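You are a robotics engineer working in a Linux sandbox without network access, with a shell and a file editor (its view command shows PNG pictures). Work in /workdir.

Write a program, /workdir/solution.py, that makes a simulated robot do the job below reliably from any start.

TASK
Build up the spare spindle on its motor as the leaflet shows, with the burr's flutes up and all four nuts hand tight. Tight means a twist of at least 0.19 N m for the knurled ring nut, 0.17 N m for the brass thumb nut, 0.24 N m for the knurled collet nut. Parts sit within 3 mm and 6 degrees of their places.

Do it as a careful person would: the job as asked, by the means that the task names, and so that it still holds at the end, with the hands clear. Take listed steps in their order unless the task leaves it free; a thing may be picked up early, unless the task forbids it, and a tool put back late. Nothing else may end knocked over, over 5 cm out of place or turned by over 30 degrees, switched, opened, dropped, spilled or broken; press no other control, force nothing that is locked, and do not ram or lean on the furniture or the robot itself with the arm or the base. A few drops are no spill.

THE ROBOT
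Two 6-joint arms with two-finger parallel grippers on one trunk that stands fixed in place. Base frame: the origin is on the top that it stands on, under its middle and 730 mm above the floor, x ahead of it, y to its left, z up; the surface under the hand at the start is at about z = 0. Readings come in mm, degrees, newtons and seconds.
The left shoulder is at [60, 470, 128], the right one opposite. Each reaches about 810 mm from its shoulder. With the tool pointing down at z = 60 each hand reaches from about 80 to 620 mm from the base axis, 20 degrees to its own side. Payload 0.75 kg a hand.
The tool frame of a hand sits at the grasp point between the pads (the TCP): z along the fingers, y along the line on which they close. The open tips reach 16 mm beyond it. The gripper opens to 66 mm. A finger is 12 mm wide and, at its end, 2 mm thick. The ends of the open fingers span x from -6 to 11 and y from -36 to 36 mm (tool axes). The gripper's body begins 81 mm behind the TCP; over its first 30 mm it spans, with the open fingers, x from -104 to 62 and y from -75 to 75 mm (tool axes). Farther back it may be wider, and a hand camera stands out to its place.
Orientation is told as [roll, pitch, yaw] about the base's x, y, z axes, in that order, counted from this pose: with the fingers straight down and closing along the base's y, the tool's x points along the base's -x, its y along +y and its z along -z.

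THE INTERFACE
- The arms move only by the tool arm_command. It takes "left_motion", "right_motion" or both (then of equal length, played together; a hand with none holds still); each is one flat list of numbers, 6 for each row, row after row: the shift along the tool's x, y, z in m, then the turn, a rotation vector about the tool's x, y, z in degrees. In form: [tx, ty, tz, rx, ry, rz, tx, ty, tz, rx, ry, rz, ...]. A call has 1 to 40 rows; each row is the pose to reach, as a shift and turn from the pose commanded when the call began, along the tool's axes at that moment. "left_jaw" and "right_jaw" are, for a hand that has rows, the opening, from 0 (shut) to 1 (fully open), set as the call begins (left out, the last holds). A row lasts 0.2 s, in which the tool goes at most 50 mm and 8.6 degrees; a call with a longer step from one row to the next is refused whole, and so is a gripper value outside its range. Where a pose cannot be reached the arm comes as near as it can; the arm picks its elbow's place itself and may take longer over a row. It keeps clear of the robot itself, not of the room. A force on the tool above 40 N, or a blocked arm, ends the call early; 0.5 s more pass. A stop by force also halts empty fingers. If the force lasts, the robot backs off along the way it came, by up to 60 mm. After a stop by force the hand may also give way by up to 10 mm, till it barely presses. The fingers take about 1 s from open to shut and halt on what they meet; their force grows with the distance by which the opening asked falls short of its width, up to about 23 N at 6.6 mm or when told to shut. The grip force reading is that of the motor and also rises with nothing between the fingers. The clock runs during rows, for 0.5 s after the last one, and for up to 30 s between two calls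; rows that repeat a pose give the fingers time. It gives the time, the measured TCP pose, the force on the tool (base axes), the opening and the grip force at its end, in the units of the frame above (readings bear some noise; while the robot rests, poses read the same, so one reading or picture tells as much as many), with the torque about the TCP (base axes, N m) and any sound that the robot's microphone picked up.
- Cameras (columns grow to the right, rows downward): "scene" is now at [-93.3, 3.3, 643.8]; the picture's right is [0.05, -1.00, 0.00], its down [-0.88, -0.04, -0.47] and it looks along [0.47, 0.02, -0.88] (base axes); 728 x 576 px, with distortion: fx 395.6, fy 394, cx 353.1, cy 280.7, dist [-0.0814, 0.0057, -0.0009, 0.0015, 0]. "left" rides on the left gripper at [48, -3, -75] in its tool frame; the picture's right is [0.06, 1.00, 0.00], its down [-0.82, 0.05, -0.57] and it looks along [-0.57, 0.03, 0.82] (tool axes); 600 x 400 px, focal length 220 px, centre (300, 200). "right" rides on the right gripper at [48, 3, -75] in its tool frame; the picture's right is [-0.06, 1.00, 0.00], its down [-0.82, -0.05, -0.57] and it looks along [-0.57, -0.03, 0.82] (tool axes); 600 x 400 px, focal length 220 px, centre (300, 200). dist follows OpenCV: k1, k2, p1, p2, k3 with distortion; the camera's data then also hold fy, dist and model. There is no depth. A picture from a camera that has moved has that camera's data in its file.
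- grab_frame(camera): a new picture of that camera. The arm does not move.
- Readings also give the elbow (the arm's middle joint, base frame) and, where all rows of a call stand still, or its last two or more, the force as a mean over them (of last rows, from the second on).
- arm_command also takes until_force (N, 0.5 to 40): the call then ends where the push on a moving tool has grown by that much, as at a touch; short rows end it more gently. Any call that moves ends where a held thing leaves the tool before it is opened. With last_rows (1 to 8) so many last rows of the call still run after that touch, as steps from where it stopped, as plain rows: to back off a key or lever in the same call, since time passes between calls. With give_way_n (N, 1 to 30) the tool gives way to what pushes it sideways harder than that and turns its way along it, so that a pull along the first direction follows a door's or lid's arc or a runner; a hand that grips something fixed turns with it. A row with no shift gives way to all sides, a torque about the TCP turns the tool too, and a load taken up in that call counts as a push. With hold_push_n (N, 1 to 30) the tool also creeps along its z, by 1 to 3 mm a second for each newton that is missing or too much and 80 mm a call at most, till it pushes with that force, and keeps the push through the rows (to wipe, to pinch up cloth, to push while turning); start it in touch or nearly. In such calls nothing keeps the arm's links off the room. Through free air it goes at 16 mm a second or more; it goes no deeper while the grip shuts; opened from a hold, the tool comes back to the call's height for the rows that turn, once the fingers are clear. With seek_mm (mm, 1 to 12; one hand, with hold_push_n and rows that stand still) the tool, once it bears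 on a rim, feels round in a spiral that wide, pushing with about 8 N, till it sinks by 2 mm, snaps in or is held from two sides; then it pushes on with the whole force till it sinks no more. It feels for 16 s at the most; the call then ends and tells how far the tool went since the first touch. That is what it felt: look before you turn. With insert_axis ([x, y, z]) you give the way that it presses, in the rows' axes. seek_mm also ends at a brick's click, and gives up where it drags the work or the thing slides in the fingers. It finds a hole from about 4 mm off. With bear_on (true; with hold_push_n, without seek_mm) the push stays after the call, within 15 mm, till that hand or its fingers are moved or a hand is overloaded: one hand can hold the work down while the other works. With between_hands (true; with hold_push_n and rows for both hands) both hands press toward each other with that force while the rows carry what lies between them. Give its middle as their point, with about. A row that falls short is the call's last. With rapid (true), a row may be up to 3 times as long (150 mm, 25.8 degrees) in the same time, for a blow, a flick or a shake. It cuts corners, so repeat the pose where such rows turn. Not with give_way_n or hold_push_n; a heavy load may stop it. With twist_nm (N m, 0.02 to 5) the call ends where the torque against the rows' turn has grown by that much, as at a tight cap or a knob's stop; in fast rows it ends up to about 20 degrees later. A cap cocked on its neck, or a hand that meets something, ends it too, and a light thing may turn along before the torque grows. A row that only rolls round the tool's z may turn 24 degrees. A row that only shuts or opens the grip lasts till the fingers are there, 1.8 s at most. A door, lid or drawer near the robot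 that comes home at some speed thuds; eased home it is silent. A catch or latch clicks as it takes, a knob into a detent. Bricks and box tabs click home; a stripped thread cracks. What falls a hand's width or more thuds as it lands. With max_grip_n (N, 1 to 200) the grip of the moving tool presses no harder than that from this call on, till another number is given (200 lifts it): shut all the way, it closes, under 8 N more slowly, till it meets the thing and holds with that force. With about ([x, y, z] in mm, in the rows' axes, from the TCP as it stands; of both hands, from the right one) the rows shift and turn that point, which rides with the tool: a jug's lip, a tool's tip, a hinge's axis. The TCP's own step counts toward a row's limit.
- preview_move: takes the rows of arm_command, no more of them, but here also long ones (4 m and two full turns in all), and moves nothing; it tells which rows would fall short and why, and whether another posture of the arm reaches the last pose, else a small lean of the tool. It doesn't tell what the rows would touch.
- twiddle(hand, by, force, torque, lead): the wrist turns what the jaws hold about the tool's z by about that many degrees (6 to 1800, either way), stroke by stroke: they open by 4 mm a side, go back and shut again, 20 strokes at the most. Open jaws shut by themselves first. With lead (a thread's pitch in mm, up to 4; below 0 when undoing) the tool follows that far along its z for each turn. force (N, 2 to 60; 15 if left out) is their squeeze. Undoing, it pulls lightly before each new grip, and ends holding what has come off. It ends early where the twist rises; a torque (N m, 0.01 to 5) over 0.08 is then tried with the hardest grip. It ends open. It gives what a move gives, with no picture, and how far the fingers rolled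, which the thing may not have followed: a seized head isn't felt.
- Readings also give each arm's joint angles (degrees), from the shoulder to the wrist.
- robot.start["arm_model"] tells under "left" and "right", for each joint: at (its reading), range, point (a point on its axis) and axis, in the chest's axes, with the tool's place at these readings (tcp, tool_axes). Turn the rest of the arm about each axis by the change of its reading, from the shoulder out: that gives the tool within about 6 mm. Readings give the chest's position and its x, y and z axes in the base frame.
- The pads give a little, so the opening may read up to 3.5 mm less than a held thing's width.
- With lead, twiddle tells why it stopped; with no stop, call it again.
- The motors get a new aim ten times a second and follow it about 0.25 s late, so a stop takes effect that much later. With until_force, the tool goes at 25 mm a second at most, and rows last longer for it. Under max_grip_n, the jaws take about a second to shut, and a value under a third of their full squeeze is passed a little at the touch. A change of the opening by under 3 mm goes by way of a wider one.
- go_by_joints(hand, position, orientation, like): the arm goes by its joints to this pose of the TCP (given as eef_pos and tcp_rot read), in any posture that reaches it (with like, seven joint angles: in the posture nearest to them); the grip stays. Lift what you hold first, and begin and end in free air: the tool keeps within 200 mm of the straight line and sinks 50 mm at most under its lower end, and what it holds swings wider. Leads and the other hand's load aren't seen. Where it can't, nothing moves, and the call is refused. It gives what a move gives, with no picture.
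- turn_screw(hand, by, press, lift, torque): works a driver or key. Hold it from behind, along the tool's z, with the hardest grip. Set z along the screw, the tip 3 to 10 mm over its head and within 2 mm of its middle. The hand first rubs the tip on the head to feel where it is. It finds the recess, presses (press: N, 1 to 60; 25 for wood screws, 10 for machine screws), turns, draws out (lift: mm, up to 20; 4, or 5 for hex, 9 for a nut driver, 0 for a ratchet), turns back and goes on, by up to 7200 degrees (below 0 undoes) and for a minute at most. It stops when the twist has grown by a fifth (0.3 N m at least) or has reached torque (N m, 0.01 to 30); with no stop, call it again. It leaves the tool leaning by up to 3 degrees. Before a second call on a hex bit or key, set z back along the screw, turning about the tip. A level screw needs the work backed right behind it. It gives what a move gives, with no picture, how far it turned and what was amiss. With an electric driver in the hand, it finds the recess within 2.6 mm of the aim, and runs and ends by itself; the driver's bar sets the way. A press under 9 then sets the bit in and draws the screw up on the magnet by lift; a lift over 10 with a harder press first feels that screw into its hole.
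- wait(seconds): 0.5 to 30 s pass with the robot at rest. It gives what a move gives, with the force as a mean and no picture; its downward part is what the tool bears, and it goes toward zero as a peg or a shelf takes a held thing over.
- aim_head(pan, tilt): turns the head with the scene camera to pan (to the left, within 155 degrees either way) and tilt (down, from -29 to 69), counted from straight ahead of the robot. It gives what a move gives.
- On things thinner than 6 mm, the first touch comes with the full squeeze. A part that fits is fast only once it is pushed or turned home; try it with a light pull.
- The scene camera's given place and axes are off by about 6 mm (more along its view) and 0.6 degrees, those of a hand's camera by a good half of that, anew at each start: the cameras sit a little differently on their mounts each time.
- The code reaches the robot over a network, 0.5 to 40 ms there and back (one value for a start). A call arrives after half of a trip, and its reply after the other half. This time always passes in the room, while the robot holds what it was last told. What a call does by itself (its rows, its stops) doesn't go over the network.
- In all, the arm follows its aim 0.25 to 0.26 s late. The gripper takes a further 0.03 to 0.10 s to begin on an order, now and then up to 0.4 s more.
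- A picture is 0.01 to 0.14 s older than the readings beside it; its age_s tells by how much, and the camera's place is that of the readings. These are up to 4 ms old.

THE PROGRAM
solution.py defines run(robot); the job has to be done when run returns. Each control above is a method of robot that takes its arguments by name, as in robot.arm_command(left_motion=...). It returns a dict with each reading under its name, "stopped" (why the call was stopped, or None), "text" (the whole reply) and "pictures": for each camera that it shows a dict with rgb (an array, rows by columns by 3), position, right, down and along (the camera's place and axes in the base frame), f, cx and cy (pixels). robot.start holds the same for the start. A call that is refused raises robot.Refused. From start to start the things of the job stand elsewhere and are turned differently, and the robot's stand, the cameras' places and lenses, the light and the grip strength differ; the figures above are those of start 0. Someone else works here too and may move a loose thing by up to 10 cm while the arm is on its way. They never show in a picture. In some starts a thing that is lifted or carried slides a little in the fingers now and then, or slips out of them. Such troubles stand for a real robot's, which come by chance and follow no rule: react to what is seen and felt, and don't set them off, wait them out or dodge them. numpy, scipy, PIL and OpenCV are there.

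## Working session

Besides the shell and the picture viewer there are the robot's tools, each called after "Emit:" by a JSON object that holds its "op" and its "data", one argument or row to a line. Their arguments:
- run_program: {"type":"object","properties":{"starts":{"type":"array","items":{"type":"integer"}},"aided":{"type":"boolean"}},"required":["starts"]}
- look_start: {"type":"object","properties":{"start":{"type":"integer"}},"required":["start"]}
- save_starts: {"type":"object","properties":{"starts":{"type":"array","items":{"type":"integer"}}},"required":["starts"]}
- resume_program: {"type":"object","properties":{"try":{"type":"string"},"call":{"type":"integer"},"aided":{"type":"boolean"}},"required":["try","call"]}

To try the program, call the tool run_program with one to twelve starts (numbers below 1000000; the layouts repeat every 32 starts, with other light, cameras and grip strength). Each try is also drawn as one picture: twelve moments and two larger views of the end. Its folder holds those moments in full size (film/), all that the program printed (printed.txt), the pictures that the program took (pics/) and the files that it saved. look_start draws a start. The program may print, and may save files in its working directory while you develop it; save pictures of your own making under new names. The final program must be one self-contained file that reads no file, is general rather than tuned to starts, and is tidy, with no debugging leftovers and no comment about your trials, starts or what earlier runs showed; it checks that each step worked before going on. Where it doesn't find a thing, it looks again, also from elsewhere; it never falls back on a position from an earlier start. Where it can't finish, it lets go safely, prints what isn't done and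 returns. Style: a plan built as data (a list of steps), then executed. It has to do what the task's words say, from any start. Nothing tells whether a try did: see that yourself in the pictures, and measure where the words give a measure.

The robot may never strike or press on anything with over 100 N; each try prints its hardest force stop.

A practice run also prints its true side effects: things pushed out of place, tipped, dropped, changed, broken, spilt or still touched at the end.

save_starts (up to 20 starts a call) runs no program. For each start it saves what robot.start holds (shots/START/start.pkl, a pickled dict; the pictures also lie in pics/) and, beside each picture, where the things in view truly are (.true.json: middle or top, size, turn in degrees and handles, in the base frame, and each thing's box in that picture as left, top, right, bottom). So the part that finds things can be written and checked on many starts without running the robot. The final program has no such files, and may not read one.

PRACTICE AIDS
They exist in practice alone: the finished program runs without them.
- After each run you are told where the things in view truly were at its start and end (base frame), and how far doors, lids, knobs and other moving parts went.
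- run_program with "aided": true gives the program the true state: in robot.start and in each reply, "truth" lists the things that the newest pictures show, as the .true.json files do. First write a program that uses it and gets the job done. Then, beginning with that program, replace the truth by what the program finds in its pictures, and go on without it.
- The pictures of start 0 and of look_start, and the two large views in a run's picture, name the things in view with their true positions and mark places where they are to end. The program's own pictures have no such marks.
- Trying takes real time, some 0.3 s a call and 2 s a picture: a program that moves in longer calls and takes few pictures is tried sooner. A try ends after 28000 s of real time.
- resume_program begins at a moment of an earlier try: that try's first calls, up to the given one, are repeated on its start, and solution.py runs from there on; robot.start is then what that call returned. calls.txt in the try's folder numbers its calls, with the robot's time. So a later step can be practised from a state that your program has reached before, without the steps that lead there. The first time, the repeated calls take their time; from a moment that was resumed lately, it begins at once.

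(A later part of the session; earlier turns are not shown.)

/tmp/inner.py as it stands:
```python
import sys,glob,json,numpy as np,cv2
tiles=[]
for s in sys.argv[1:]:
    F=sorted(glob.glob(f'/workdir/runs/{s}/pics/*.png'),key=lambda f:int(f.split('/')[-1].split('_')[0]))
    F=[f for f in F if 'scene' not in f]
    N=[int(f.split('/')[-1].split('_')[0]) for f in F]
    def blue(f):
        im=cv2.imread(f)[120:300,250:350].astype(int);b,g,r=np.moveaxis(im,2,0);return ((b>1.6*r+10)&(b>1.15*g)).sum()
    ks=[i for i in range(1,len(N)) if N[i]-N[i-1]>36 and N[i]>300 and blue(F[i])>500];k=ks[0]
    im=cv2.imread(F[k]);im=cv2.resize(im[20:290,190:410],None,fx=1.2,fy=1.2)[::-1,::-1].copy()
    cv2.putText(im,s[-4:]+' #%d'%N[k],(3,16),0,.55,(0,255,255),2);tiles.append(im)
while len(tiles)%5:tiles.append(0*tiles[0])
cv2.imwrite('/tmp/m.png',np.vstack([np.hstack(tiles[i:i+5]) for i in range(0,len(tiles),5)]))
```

Emit:
{"op": "run_program", "data": {
  "starts": [1020,1021,1022,1023,1024,1025,1026,1027,1028,1029],
  "aided": false
}}

```text
start 1020: the program ran to its end; ended at 1365 s after 961 calls; force stops 0; side effects: none; picture: runs/031_start1020/film.png
truly, at the start (base frame, mm): steel dowel middle [201.0, -43.0, 27.0], turned 55.0 degrees; steel dowel middle [168.0, 105.0, 15.0], turned -147.0 degrees; end shield middle [326.0, 199.0, 23.0], turned -171.0 degrees; ball bearing middle [77.0, 338.0, 6.0], turned 25.0 degrees; ball bearing middle [503.0, 212.0, 6.0], turned 53.0 degrees; brass spacer middle [303.0, 381.0, 15.0], turned 170.0 degrees; nose housing middle [84.0, 200.0, 29.0], turned 104.0 degrees; dust ring middle [170.0, -195.0, 15.0], turned -81.0 degrees; spring collet middle [449.0, -65.0, 8.0], turned 92.0 degrees; gold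 trimming burr middle [385.0, -260.0, 43.0], turned -90.0 degrees; knurled ring nut middle [272.0, -176.0, 18.0], turned 38.0 degrees; brass thumb nut middle [425.0, -267.0, 20.0], turned -66.0 degrees; brass thumb nut middle [446.0, -171.0, 8.0], turned 166.0 degrees; knurled collet nut middle [335.0, -231.0, 24.0], turned 125.0 degrees; spindle motor middle [290.0, 30.0, 114.0], turned -90.0 degrees; spindle kit board middle [305.0, 30.0, 12.0], turned -90.0 degrees
truly, at the end (base frame, mm): steel dowel middle [262.0, 3.0, 97.0], turned 0.0 degrees; end shield middle [289.0, 31.0, 105.0], turned 90.0 degrees; nose housing middle [289.0, 30.0, 142.0], turned -90.0 degrees; dust ring middle [290.0, 31.0, 185.0], turned 160.0 degrees; spring collet middle [290.0, 30.0, 215.0], turned 119.0 degrees; gold trimming burr middle [290.0, 30.0, 233.0], turned -30.0 degrees; brass thumb nut middle [290.0, -18.0, 188.0], turned -46.0 degrees; brass thumb nut middle [290.0, 80.0, 188.0], turned -105.0 degrees; knurled collet nut middle [290.0, 31.0, 220.0], turned 173.0 degrees; spindle leaflet middle [574.0, -270.0, 133.0], turned -90.0 degrees
Setback: the spring collet does not sit right.
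The spindle is built up.

start 1021: the program ran to its end; ended at 1182 s after 865 calls; force stops 0; side effects: none; picture: runs/031_start1021/film.png
truly, at the start (base frame, mm): steel dowel middle [349.0, -357.0, 15.0], turned -25.0 degrees; steel dowel middle [300.0, -186.0, 27.0], turned -68.0 degrees; end shield middle [315.0, 195.0, 23.0], turned -90.0 degrees; ball bearing middle [432.0, -49.0, 6.0], turned -71.0 degrees; ball bearing middle [403.0, 419.0, 6.0], turned 71.0 degrees; brass spacer middle [232.0, 387.0, 14.0], turned -117.0 degrees; nose housing middle [459.0, 211.0, 28.0], turned -86.0 degrees; dust ring middle [76.0, -126.0, 5.0], turned -159.0 degrees; spring collet middle [400.0, 67.0, 8.0], turned 80.0 degrees; gold trimming burr middle [335.0, -260.0, 43.0], turned -90.0 degrees; knurled ring nut middle [208.0, 199.0, 18.0], turned 180.0 degrees; brass thumb nut middle [344.0, -14.0, 20.0], turned 147.0 degrees; brass thumb nut middle [84.0, -200.0, 8.0], turned 32.0 degrees; knurled collet nut middle [167.0, -187.0, 24.0], turned 162.0 degrees; spindle leaflet middle [507.0, -319.0, 133.0], turned -89.0 degrees; spindle motor middle [240.0, 30.0, 114.0], turned -90.0 degrees
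truly, at the end (base frame, mm): steel dowel middle [268.0, 59.0, 97.0], turned -162.0 degrees; end shield middle [240.0, 31.0, 105.0], turned -90.0 degrees; nose housing middle [240.0, 30.0, 142.0], turned 90.0 degrees; dust ring middle [240.0, 30.0, 185.0], turned -115.0 degrees; spring collet middle [240.0, 30.0, 215.0], turned -86.0 degrees; gold trimming burr middle [240.0, 30.0, 233.0], turned -65.0 degrees; brass thumb nut middle [240.0, 80.0, 188.0], turned 108.0 degrees; brass thumb nut middle [240.0, -18.0, 188.0], turned -30.0 degrees; knurled collet nut middle [240.0, 31.0, 220.0], turned 150.0 degrees; spindle leaflet middle [507.0, -319.0, 133.0], turned -89.0 degrees
Setback: the end shield is not where it was.
The spindle is built up.

start 1022: the program ran to its end; ended at 1174 s after 845 calls; force stops 0; side effects: none; picture: runs/031_start1022/film.png
truly, at the start (base frame, mm): steel dowel middle [203.0, -18.0, 27.0], turned -133.0 degrees; steel dowel middle [248.0, -243.0, 27.0], turned -137.0 degrees; end shield middle [365.0, 195.0, 23.0], turned -90.0 degrees; ball bearing middle [234.0, 341.0, 18.0], turned 6.0 degrees; ball bearing middle [500.0, 110.0, 6.0], turned 123.0 degrees; brass spacer middle [139.0, 210.0, 8.0], turned -86.0 degrees; nose housing middle [483.0, 287.0, 38.0], turned 175.0 degrees; dust ring middle [438.0, -42.0, 16.0], turned -89.0 degrees; spring collet middle [288.0, -302.0, 26.0], turned 78.0 degrees; gold trimming burr middle [385.0, -260.0, 43.0], turned -90.0 degrees; knurled ring nut middle [401.0, 42.0, 18.0], turned -23.0 degrees; brass thumb nut middle [422.0, -185.0, 20.0], turned 70.0 degrees; brass thumb nut middle [181.0, 138.0, 20.0], turned -11.0 degrees; knurled collet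 nut middle [338.0, -194.0, 24.0], turned 35.0 degrees; spindle motor middle [290.0, 30.0, 114.0], turned -90.0 degrees; spindle kit board middle [305.0, 30.0, 12.0], turned -90.0 degrees
truly, at the end (base frame, mm): steel dowel middle [262.0, 2.0, 97.0], turned -129.0 degrees; end shield middle [290.0, 29.0, 105.0], turned -90.0 degrees; nose housing middle [291.0, 29.0, 142.0], turned 90.0 degrees; dust ring middle [290.0, 30.0, 185.0], turned -17.0 degrees; spring collet middle [290.0, 30.0, 215.0], turned 37.0 degrees; gold trimming burr middle [290.0, 30.0, 233.0], turned -18.0 degrees; brass thumb nut middle [290.0, -19.0, 188.0], turned 32.0 degrees; brass thumb nut middle [290.0, 79.0, 188.0], turned -26.0 degrees; knurled collet nut middle [290.0, 30.0, 220.0], turned 88.0 degrees; spindle leaflet middle [581.0, -295.0, 133.0], turned -89.0 degrees
Setback: the spring collet is not between the fingers.
Setback: the spring collet is not where it was.
The spindle is built up.

start 1023: the program ran to its end; ended at 1124 s after 803 calls; force stops 0; side effects: none; picture: runs/031_start1023/film.png
truly, at the start (base frame, mm): steel dowel middle [340.0, -70.0, 15.0], turned 28.0 degrees; steel dowel middle [343.0, 82.0, 15.0], turned -134.0 degrees; end shield middle [265.0, 195.0, 23.0], turned -90.0 degrees; ball bearing middle [389.0, 200.0, 6.0], turned -15.0 degrees; ball bearing middle [-5.0, 314.0, 6.0], turned 86.0 degrees; brass spacer middle [325.0, 294.0, 20.0], turned -66.0 degrees; nose housing middle [110.0, 187.0, 50.0], turned 33.0 degrees; dust ring middle [70.0, -223.0, 15.0], turned -107.0 degrees; spring collet middle [383.0, -8.0, 14.0], turned -41.0 degrees; gold trimming burr middle [285.0, -260.0, 43.0],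 turned -90.0 degrees; knurled ring nut middle [186.0, -157.0, 18.0], turned 78.0 degrees; brass thumb nut middle [292.0, 102.0, 20.0], turned -124.0 degrees; brass thumb nut middle [191.0, -320.0, 10.0], turned 64.0 degrees; knurled collet nut middle [289.0, -10.0, 24.0], turned -126.0 degrees; spindle motor middle [190.0, 30.0, 114.0], turned -90.0 degrees; spindle leaflet middle [477.0, -263.0, 133.0], turned -88.0 degrees
truly, at the end (base frame, mm): steel dowel middle [162.0, 3.0, 97.0], turned -11.0 degrees; steel dowel middle [218.0, 59.0, 97.0], turned 134.0 degrees; end shield middle [190.0, 31.0, 105.0], turned -90.0 degrees; nose housing middle [189.0, 31.0, 142.0], turned 90.0 degrees; dust ring middle [190.0, 31.0, 185.0], turned 140.0 degrees; spring collet middle [190.0, 31.0, 215.0], turned -35.0 degrees; gold trimming burr middle [190.0, 31.0, 233.0], turned -65.0 degrees; brass thumb nut middle [190.0, 80.0, 188.0], turned 179.0 degrees; brass thumb nut middle [190.0, -18.0, 188.0], turned -150.0 degrees; knurled collet nut middle [190.0, 31.0, 220.0], turned -77.0 degrees; spindle leaflet middle [477.0, -263.0, 133.0], turned -88.0 degrees; yellow tray middle [370.0, -755.0, 27.0], turned -90.0 degrees
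Setback: the brass spacer is not where it was.
The spindle is built up.

start 1024: the program ran to its end; ended at 1197 s after 899 calls; force stops 0; side effects: none; picture: runs/031_start1024/film.png
truly, at the start (base frame, mm): steel dowel middle [431.0, 133.0, 15.0], turned -173.0 degrees; steel dowel middle [237.0, -265.0, 27.0], turned 54.0 degrees; end shield middle [315.0, 195.0, 23.0], turned -90.0 degrees; ball bearing middle [369.0, 316.0, 18.0], turned 41.0 degrees; ball bearing middle [275.0, 453.0, 6.0], turned -129.0 degrees; brass spacer middle [421.0, 240.0, 8.0], turned 28.0 degrees; nose housing middle [188.0, 225.0, 50.0], turned 150.0 degrees; dust ring middle [342.0, 41.0, 17.0], turned 95.0 degrees; spring collet middle [280.0, -180.0, 26.0], turned -89.0 degrees; gold trimming burr middle [335.0, -260.0, 43.0], turned -90.0 degrees; knurled ring nut middle [182.0, -289.0, 18.0], turned 91.0 degrees; brass thumb nut middle [255.0, -350.0, 8.0], turned 137.0 degrees; brass thumb nut middle [179.0, -66.0, 20.0], turned -8.0 degrees; knurled collet nut middle [370.0, -34.0, 24.0], turned -29.0 degrees; spindle motor middle [240.0, 30.0, 114.0], turned -90.0 degrees; spindle kit board middle [255.0, 30.0, 12.0], turned -90.0 degrees
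truly, at the end (base frame, mm): steel dowel middle [268.0, 58.0, 97.0], turned 73.0 degrees; steel dowel middle [212.0, 2.0, 97.0], turned 90.0 degrees; end shield middle [240.0, 30.0, 105.0], turned -90.0 degrees; nose housing middle [240.0, 29.0, 142.0], turned 90.0 degrees; dust ring middle [240.0, 30.0, 185.0], turned 160.0 degrees; spring collet middle [240.0, 29.0, 215.0], turned -60.0 degrees; gold trimming burr middle [240.0, 29.0, 233.0], turned -50.0 degrees; brass thumb nut middle [240.0, -19.0, 188.0], turned 146.0 degrees; brass thumb nut middle [240.0, 79.0, 188.0], turned -7.0 degrees; knurled collet nut middle [240.0, 30.0, 220.0], turned -55.0 degrees; spindle leaflet middle [526.0, -280.0, 133.0], turned -91.0 degrees; yellow tray middle [420.0, -755.0, 27.0], turned -90.0 degrees
The spindle is built up.

start 1025: the program ran to its end; ended at 1167 s after 863 calls; force stops 0; side effects: none; picture: runs/031_start1025/film.png
truly, at the start (base frame, mm): steel dowel middle [136.0, -78.0, 27.0], turned 6.0 degrees; steel dowel middle [343.0, -168.0, 15.0], turned 131.0 degrees; end shield middle [374.0, 355.0, 18.0], turned 79.0 degrees; ball bearing middle [273.0, 408.0, 6.0], turned 73.0 degrees; ball bearing middle [29.0, 247.0, 6.0], turned -31.0 degrees; brass spacer middle [295.0, 223.0, 20.0], turned -62.0 degrees; nose housing middle [185.0, 181.0, 50.0], turned -12.0 degrees; dust ring middle [238.0, -216.0, 17.0], turned 77.0 degrees; spring collet middle [105.0, -288.0, 26.0], turned -154.0 degrees; gold trimming burr middle [285.0, -260.0, 43.0], turned -90.0 degrees; knurled ring nut middle [156.0, -238.0, 18.0], turned 24.0 degrees; brass thumb nut middle [229.0, -331.0, 8.0], turned 84.0 degrees; brass thumb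 nut middle [283.0, -301.0, 20.0], turned -143.0 degrees; knurled collet nut middle [107.0, -176.0, 24.0], turned -152.0 degrees; spindle motor middle [190.0, 30.0, 114.0], turned -90.0 degrees; spindle leaflet middle [471.0, -202.0, 133.0], turned -91.0 degrees
truly, at the end (base frame, mm): steel dowel middle [218.0, 57.0, 97.0], turned -74.0 degrees; steel dowel middle [162.0, 1.0, 97.0], turned 105.0 degrees; end shield middle [190.0, 29.0, 105.0], turned 90.0 degrees; nose housing middle [190.0, 29.0, 142.0], turned -90.0 degrees; dust ring middle [190.0, 30.0, 185.0], turned 141.0 degrees; spring collet middle [190.0, 30.0, 215.0], turned -151.0 degrees; gold trimming burr middle [190.0, 30.0, 233.0], turned -56.0 degrees; brass thumb nut middle [190.0, 79.0, 188.0], turned 108.0 degrees; brass thumb nut middle [190.0, -19.0, 188.0], turned -154.0 degrees; knurled collet nut middle [190.0, 30.0, 220.0], turned -148.0 degrees; spindle leaflet middle [471.0, -202.0, 133.0], turned -91.0 degrees; yellow tray middle [370.0, -755.0, 27.0], turned -90.0 degrees
Setback: the brass thumb nut slipped from the fingers.
Setback: the brass thumb nut is not where it was.
The spindle is built up.

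start 1026: the program ran to its end; ended at 1189 s after 836 calls; force stops 1, the hardest at 40 N; side effects: none; picture: runs/031_start1026/film.png
truly, at the start (base frame, mm): steel dowel middle [466.0, 10.0, 15.0], turned -178.0 degrees; steel dowel middle [461.0, 44.0, 15.0], turned -133.0 degrees; end shield middle [430.0, 177.0, 23.0], turned -75.0 degrees; ball bearing middle [232.0, 422.0, 6.0], turned -59.0 degrees; ball bearing middle [234.0, 285.0, 18.0], turned -180.0 degrees; brass spacer middle [447.0, 329.0, 15.0], turned -58.0 degrees; nose housing middle [131.0, 229.0, 38.0], turned -32.0 degrees; dust ring middle [198.0, -255.0, 17.0], turned 10.0 degrees; spring collet middle [416.0, -72.0, 26.0], turned 28.0 degrees; gold trimming burr middle [385.0, -260.0, 43.0], turned -90.0 degrees; knurled ring nut middle [352.0, -368.0, 6.0], turned 116.0 degrees; brass thumb nut middle [241.0, 179.0, 20.0], turned -82.0 degrees; brass thumb nut middle [140.0, -176.0, 8.0], turned -56.0 degrees; knurled collet nut middle [263.0, -303.0, 24.0], turned -51.0 degrees; spindle motor middle [290.0, 30.0, 114.0], turned -90.0 degrees; spindle kit board middle [305.0, 30.0, 12.0], turned -90.0 degrees
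truly, at the end (base frame, mm): steel dowel middle [262.0, 2.0, 97.0], turned 141.0 degrees; steel dowel middle [318.0, 58.0, 97.0], turned 112.0 degrees; end shield middle [290.0, 30.0, 105.0], turned -90.0 degrees; nose housing middle [290.0, 30.0, 142.0], turned -90.0 degrees; dust ring middle [290.0, 30.0, 185.0], turned -40.0 degrees; spring collet middle [290.0, 30.0, 215.0], turned 35.0 degrees; gold trimming burr middle [289.0, 30.0, 233.0], turned -95.0 degrees; brass thumb nut middle [290.0, 79.0, 188.0], turned -79.0 degrees; brass thumb nut middle [290.0, -19.0, 188.0], turned -99.0 degrees; knurled collet nut middle [290.0, 30.0, 220.0], turned -122.0 degrees; spindle leaflet middle [574.0, -246.0, 133.0], turned -92.0 degrees
Setback: the hand met something on its way to the brass thumb nut.
The spindle is built up.

start 1027: the program ran to its end; ended at 1146 s after 821 calls; force stops 0; side effects: none; picture: runs/031_start1027/film.png
truly, at the start (base frame, mm): steel dowel middle [158.0, -249.0, 4.0], turned -90.0 degrees; steel dowel middle [200.0, -21.0, 27.0], turned 38.0 degrees; end shield middle [139.0, 294.0, 19.0], turned -40.0 degrees; ball bearing middle [343.0, 364.0, 18.0], turned -34.0 degrees; ball bearing middle [553.0, 45.0, 6.0], turned -132.0 degrees; brass spacer middle [453.0, 230.0, 8.0], turned 177.0 degrees; nose housing middle [335.0, 240.0, 50.0], turned 13.0 degrees; dust ring middle [273.0, -385.0, 5.0], turned -74.0 degrees; spring collet middle [421.0, 50.0, 26.0], turned 104.0 degrees; gold trimming burr middle [385.0, -260.0, 43.0], turned -90.0 degrees; knurled ring nut middle [474.0, 53.0, 6.0], turned 54.0 degrees; brass thumb nut middle [130.0, -119.0, 8.0], turned -61.0 degrees; brass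 thumb nut middle [375.0, -68.0, 20.0], turned 128.0 degrees; knurled collet nut middle [140.0, -212.0, 12.0], turned -102.0 degrees; spindle motor middle [290.0, 30.0, 114.0], turned -90.0 degrees; spindle kit board middle [305.0, 30.0, 12.0], turned -90.0 degrees
truly, at the end (base frame, mm): steel dowel middle [318.0, 58.0, 97.0], turned -47.0 degrees; end shield middle [290.0, 30.0, 105.0], turned 90.0 degrees; nose housing middle [290.0, 31.0, 142.0], turned -90.0 degrees; dust ring middle [290.0, 30.0, 185.0], turned -104.0 degrees; spring collet middle [290.0, 30.0, 215.0], turned 49.0 degrees; gold trimming burr middle [290.0, 30.0, 233.0], turned -30.0 degrees; brass thumb nut middle [290.0, -19.0, 188.0], turned -114.0 degrees; brass thumb nut middle [290.0, 79.0, 188.0], turned 135.0 degrees; knurled collet nut middle [290.0, 30.0, 220.0], turned -104.0 degrees; spindle leaflet middle [584.0, -228.0, 133.0], turned -90.0 degrees
Setback: the steel dowel does not sit right.
The spindle is built up.

start 1028: the program ran to its end; ended at 1158 s after 848 calls; force stops 0; side effects: none; picture: runs/031_start1028/film.png
truly, at the start (base frame, mm): steel dowel middle [426.0, -49.0, 27.0], turned 51.0 degrees; steel dowel middle [357.0, -206.0, 27.0], turned 19.0 degrees; end shield middle [481.0, 171.0, 18.0], turned 136.0 degrees; ball bearing middle [431.0, 53.0, 18.0], turned -174.0 degrees; ball bearing middle [220.0, 402.0, 6.0], turned -146.0 degrees; brass spacer middle [252.0, 277.0, 20.0], turned -55.0 degrees; nose housing middle [478.0, 397.0, 29.0], turned -51.0 degrees; dust ring middle [380.0, -320.0, 13.0], turned 37.0 degrees; spring collet middle [268.0, -65.0, 26.0], turned 76.0 degrees; gold trimming burr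 middle [385.0, -260.0, 43.0], turned -90.0 degrees; knurled ring nut middle [236.0, 188.0, 18.0], turned -36.0 degrees; brass thumb nut middle [326.0, -166.0, 20.0], turned 20.0 degrees; brass thumb nut middle [314.0, -305.0, 20.0], turned 9.0 degrees; knurled collet nut middle [148.0, -218.0, 12.0], turned -144.0 degrees; spindle motor middle [290.0, 30.0, 114.0], turned -90.0 degrees; spindle kit board middle [305.0, 30.0, 12.0], turned -90.0 degrees
truly, at the end (base frame, mm): steel dowel middle [318.0, 58.0, 97.0], turned -51.0 degrees; end shield middle [290.0, 30.0, 105.0], turned 90.0 degrees; nose housing middle [290.0, 29.0, 142.0], turned -90.0 degrees; dust ring middle [290.0, 30.0, 185.0], turned 175.0 degrees; spring collet middle [290.0, 30.0, 215.0], turned 0.0 degrees; gold trimming burr middle [290.0, 30.0, 233.0], turned -30.0 degrees; brass thumb nut middle [290.0, 79.0, 188.0], turned 63.0 degrees; brass thumb nut middle [290.0, -19.0, 188.0], turned 4.0 degrees; knurled collet nut middle [290.0, 30.0, 220.0], turned -149.0 degrees; spindle leaflet middle [567.0, -273.0, 133.0], turned -87.0 degrees
The spindle is built up.

start 1029: the program ran to its end; ended at 1143 s after 819 calls; force stops 0; side effects: none; picture: runs/031_start1029/film.png
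truly, at the start (base frame, mm): steel dowel middle [372.0, 105.0, 27.0], turned -91.0 degrees; steel dowel middle [403.0, 119.0, 27.0], turned -89.0 degrees; end shield middle [374.0, 221.0, 23.0], turned -14.0 degrees; ball bearing middle [61.0, 170.0, 6.0], turned -131.0 degrees; ball bearing middle [469.0, 403.0, 6.0], turned -20.0 degrees; brass spacer middle [237.0, 353.0, 20.0], turned -84.0 degrees; nose housing middle [255.0, 195.0, 50.0], turned -90.0 degrees; dust ring middle [89.0, -111.0, 5.0], turned -3.0 degrees; spring collet middle [427.0, -170.0, 26.0], turned 146.0 degrees; gold trimming burr middle [385.0, -260.0, 43.0], turned -90.0 degrees; knurled ring nut middle [224.0, -127.0, 18.0], turned 36.0 degrees; brass thumb nut middle [354.0, -158.0, 20.0], turned 172.0 degrees; brass thumb nut middle [445.0, -265.0, 11.0], turned 139.0 degrees; knurled collet nut middle [416.0, 42.0, 24.0], turned -118.0 degrees; spindle motor middle [290.0, 30.0, 114.0], turned -90.0 degrees; spindle kit board middle [305.0, 30.0, 12.0], turned -90.0 degrees
truly, at the end (base frame, mm): steel dowel middle [261.0, 2.0, 97.0], turned 19.0 degrees; end shield middle [289.0, 31.0, 105.0], turned 90.0 degrees; nose housing middle [289.0, 30.0, 142.0], turned -90.0 degrees; dust ring middle [290.0, 30.0, 185.0], turned 27.0 degrees; spring collet middle [290.0, 30.0, 215.0], turned 179.0 degrees; gold trimming burr middle [289.0, 30.0, 233.0], turned -29.0 degrees; brass thumb nut middle [290.0, 79.0, 188.0], turned -116.0 degrees; brass thumb nut middle [289.0, -19.0, 188.0], turned 35.0 degrees; knurled collet nut middle [290.0, 30.0, 220.0], turned -148.0 degrees; spindle leaflet middle [574.0, -270.0, 133.0], turned -90.0 degrees
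The spindle is built up.
```

```bash
cd /workdir; python /tmp/inner.py $(for s in $(seq 1020 1029); do echo 031_start$s; done); python - <<'E'
import cv2,numpy as np,glob
T=[]
for s in range(1020,1030):
    F=sorted([f for f in glob.glob(f'/workdir/runs/031_start{s}/pics/*.png') if 'scene' not in f],key=lambda f:int(f.split('/')[-1].split('_')[0]))
    im=cv2.imread(F[-1]);im=cv2.resize(im[20:290,190:410],None,fx=1.2,fy=1.2)[::-1,::-1].copy();cv2.putText(im,str(s),(3,16),0,.55,(0,255,255),2);T.append(im)
cv2.imwrite('/tmp/m2.png',np.vstack([np.hstack(T[:5]),np.hstack(T[5:])]))
E
for s in 1020 1022 1026 1027; do echo $s; ls runs/031_start$s/pics/*.png | xargs -n1 basename | sed 's/_\(.\).*/\1/' | xargs; done
```

```text
1020
000l 000r 000s 002s 007s 009l 012l 014l 017l 019l 023r 026r 028r 031r 033r 037l 040l 043l 053l 073l 077r 080r 083r 085r 095r 1019l 111r 115l 118l 127l 166l 169l 174l 184l 198l 200l 209l 239l 242l 244l 246l 255l 288l 291r 295l 303l 331l 335r 337r 345r 364r 367l 428l 431l 433l 435l 444l 446l 482l 485r 487r 489r 496r 509r 511r 514l 523l 593l 596r 598r 601r 609r 759r 762l 807l 810r 812r 814r 822r 835r 837r 839r 841r 848r 859r 862r 864r 872r 887r 890l 893r 895r 897r 906r 920r 922r 924r 932r 952r 956l
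1022
000l 000r 000s 002s 007s 009l 012l 014l 017l 019l 023r 026r 028r 031r 033r 036r 039r 042r 047l 058l 079l 083r 085r 088r 096r 114r 118l 121l 130l 150l 189l 191l 196l 204l 232l 235l 237l 245l 272l 274l 276l 285l 313l 316l 318l 320l 322l 331l 349l 351l 413l 415l 417l 426l 465l 467l 469l 471l 479l 557l 560r 562r 564r 571r 582r 667r 671l 706l 710r 712r 714r 722r 743r 745r 747r 750r 760r 762r 764r 766r 768r 770r 776r 790r 792r 794r 796r 804r 821r 823r 825r 833r 847r 850l 900l
1026
000l 000r 000s 002s 007s 009l 012l 014l 017l 019l 023r 026r 028r 031r 033r 037l 040l 043l 045l 056l 076l 079l 081l 085r 095r 113r 117l 120l 128l 168l 170l 177l 186l 217l 219l 221l 224l 231l 262l 264l 266l 275l 300l 304r 306r 314r 330r 334l 394l 396l 398l 406l 439l 441l 443l 452l 529l 532r 534r 537r 543r 554r 556r 559r 566r 568r 570r 579r 589r 591r 597r 675r 678l 723l 726r 728r 736r 752r 754r 756r 758r 764r 778r 780r 782r 785r 793r 808r 810r 812r 820r 840r 843l 892l
1027
000l 000r 000s 002s 007s 009l 012l 014l 017l 019l 023r 026r 028r 031r 033r 036r 039r 044l 052l 073l 076l 080r 082r 085r 092r 107l 109l 113r 122r 142r 146l 148l 153l 160l 202l 204l 207l 215l 245l 247l 249l 258l 286l 288l 290l 299l 326l 328l 330l 339l 360l 362l 414l 416l 419l 426l 461l 464r 466r 474r 488l 490l 499l 571l 574r 577r 584r 661r 664l 701l 704r 706r 714r 728r 731l 733l 735l 743l 759l 762r 764r 766r 773r 787r 790r 793l 799l 822l 824l 873l
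```

View /tmp/m.png

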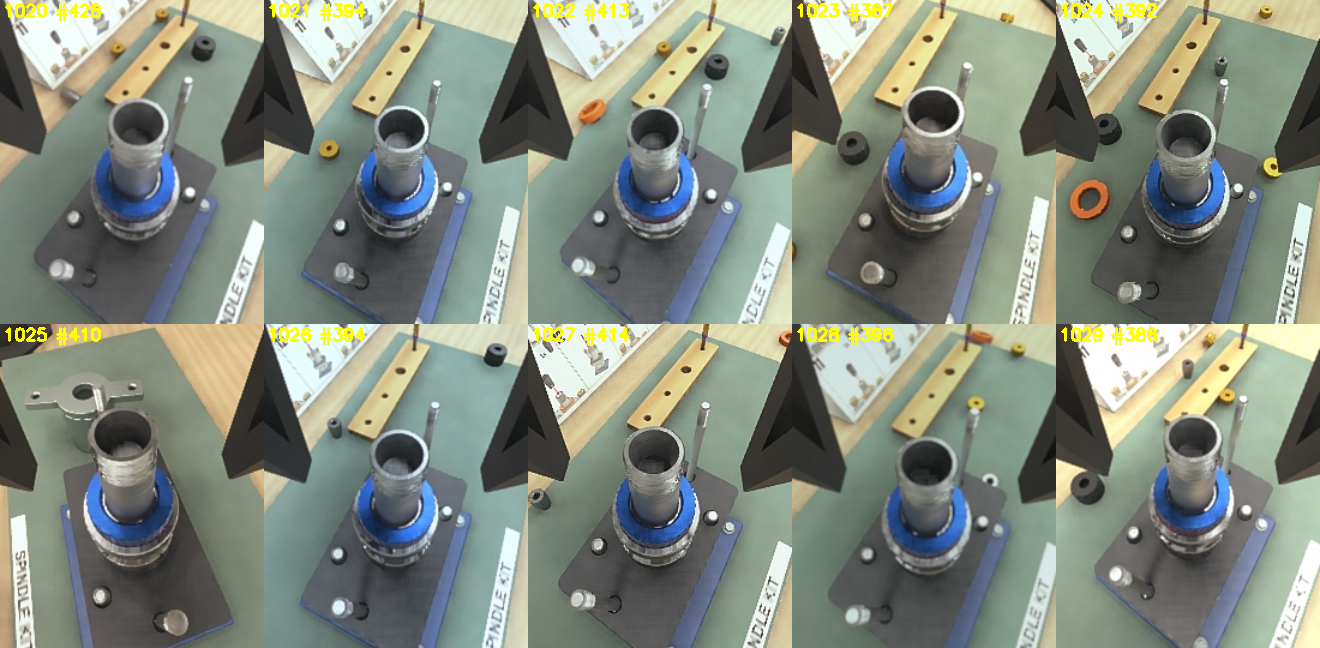

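View /tmp/m2.png

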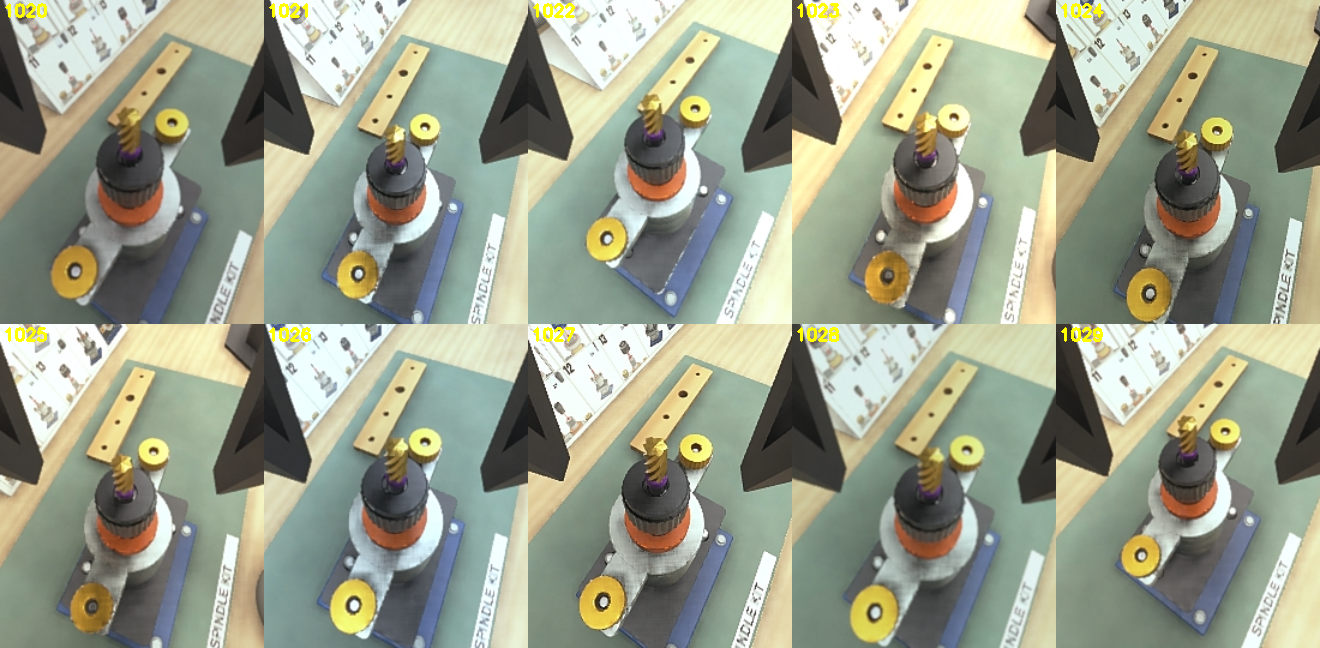

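```bash
cd /workdir; python - <<'E'
import cv2,numpy as np
rows=[(1020,['872_right','887_right','890_left']),(1027,['052_left','073_left','076_left']),(1022,['750_right','760_right','762_right','764_right','766_right','768_right']),(1026,['534_right','537_right','543_right','554_right','556_right','559_right']),(1026,['566_right','568_right','570_right','579_right','589_right','591_right'])]
T=[]
for s,N in rows:
    for n in N:
        im=cv2.imread(f'runs/031_start{s}/pics/{n}.png')[40:320,170:430][::-1,::-1].copy();im=cv2.resize(im,None,fx=.88,fy=.88);cv2.putText(im,f'{s} {n[:3]}',(3,16),0,.5,(0,255,255),2);T.append(im)
cv2.imwrite('/tmp/m.png',np.vstack([np.hstack(T[i:i+6]) for i in range(0,len(T),6)]))
E
sed -n 535,580p runs/031_start1026/calls.txt | awk '{printf "%s:%s:%s ",$1,$2,substr($4,1,3)}'
```

```text
535:777.9:arm 536:779.0:arm 537:781.2:arm 538:782.5:arm 539:786.5:arm 540:786.5:gra 541:789.2:arm 542:789.3:gra 543:790.8:arm 544:791.8:arm 545:793.1:arm 546:794.5:arm 547:798.7:arm 548:798.8:gra 549:799.8:arm 550:800.5:arm 551:801.3:arm 552:802.0:arm 553:802.8:arm 554:805.1:arm 555:806.1:arm 556:809.0:arm 557:809.8:arm 558:810.5:arm 559:811.5:arm 560:814.6:arm 561:815.5:arm 562:818.5:arm 563:819.2:arm 564:820.2:arm 565:823.9:arm 566:824.9:arm 567:827.8:arm 568:828.8:arm 569:832.6:arm 570:833.6:arm 571:836.5:arm 572:837.3:arm 573:838.3:arm 574:841.2:arm 575:842.2:arm 576:845.1:arm 577:845.9:arm 578:846.8:arm 579:850.3:arm 580:851.2:arm 
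```

View /tmp/m.png

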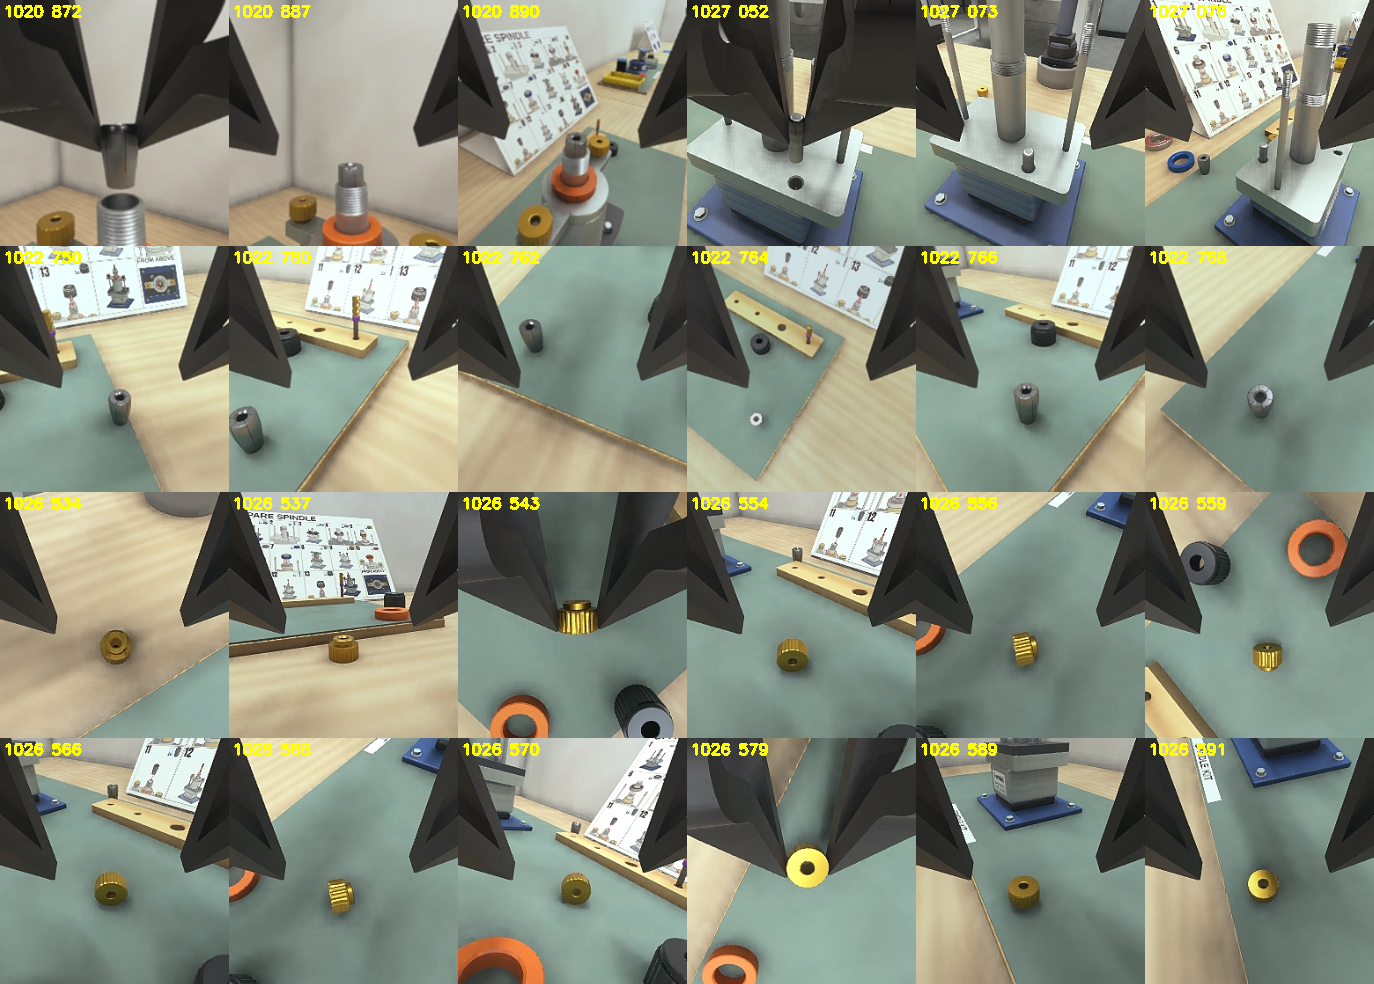

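```bash
cd /workdir; cmp solution.py runs/031_start1029/solution.py && echo "same as tried"; grep -c "# dev\|pickle\|truth\|[^.]open(" solution.py; grep -n "print(" solution.py
```

```text
same as tried
0
2031:                print(f"Setback: {trouble}.")
2371:        print(f"Stopped: {trouble}.")
2375:        print("Not done: " + ", ".join(dict.fromkeys(step.kind.name for step in to_do)) + ".")
2377:        print("The spindle is built up.")
```

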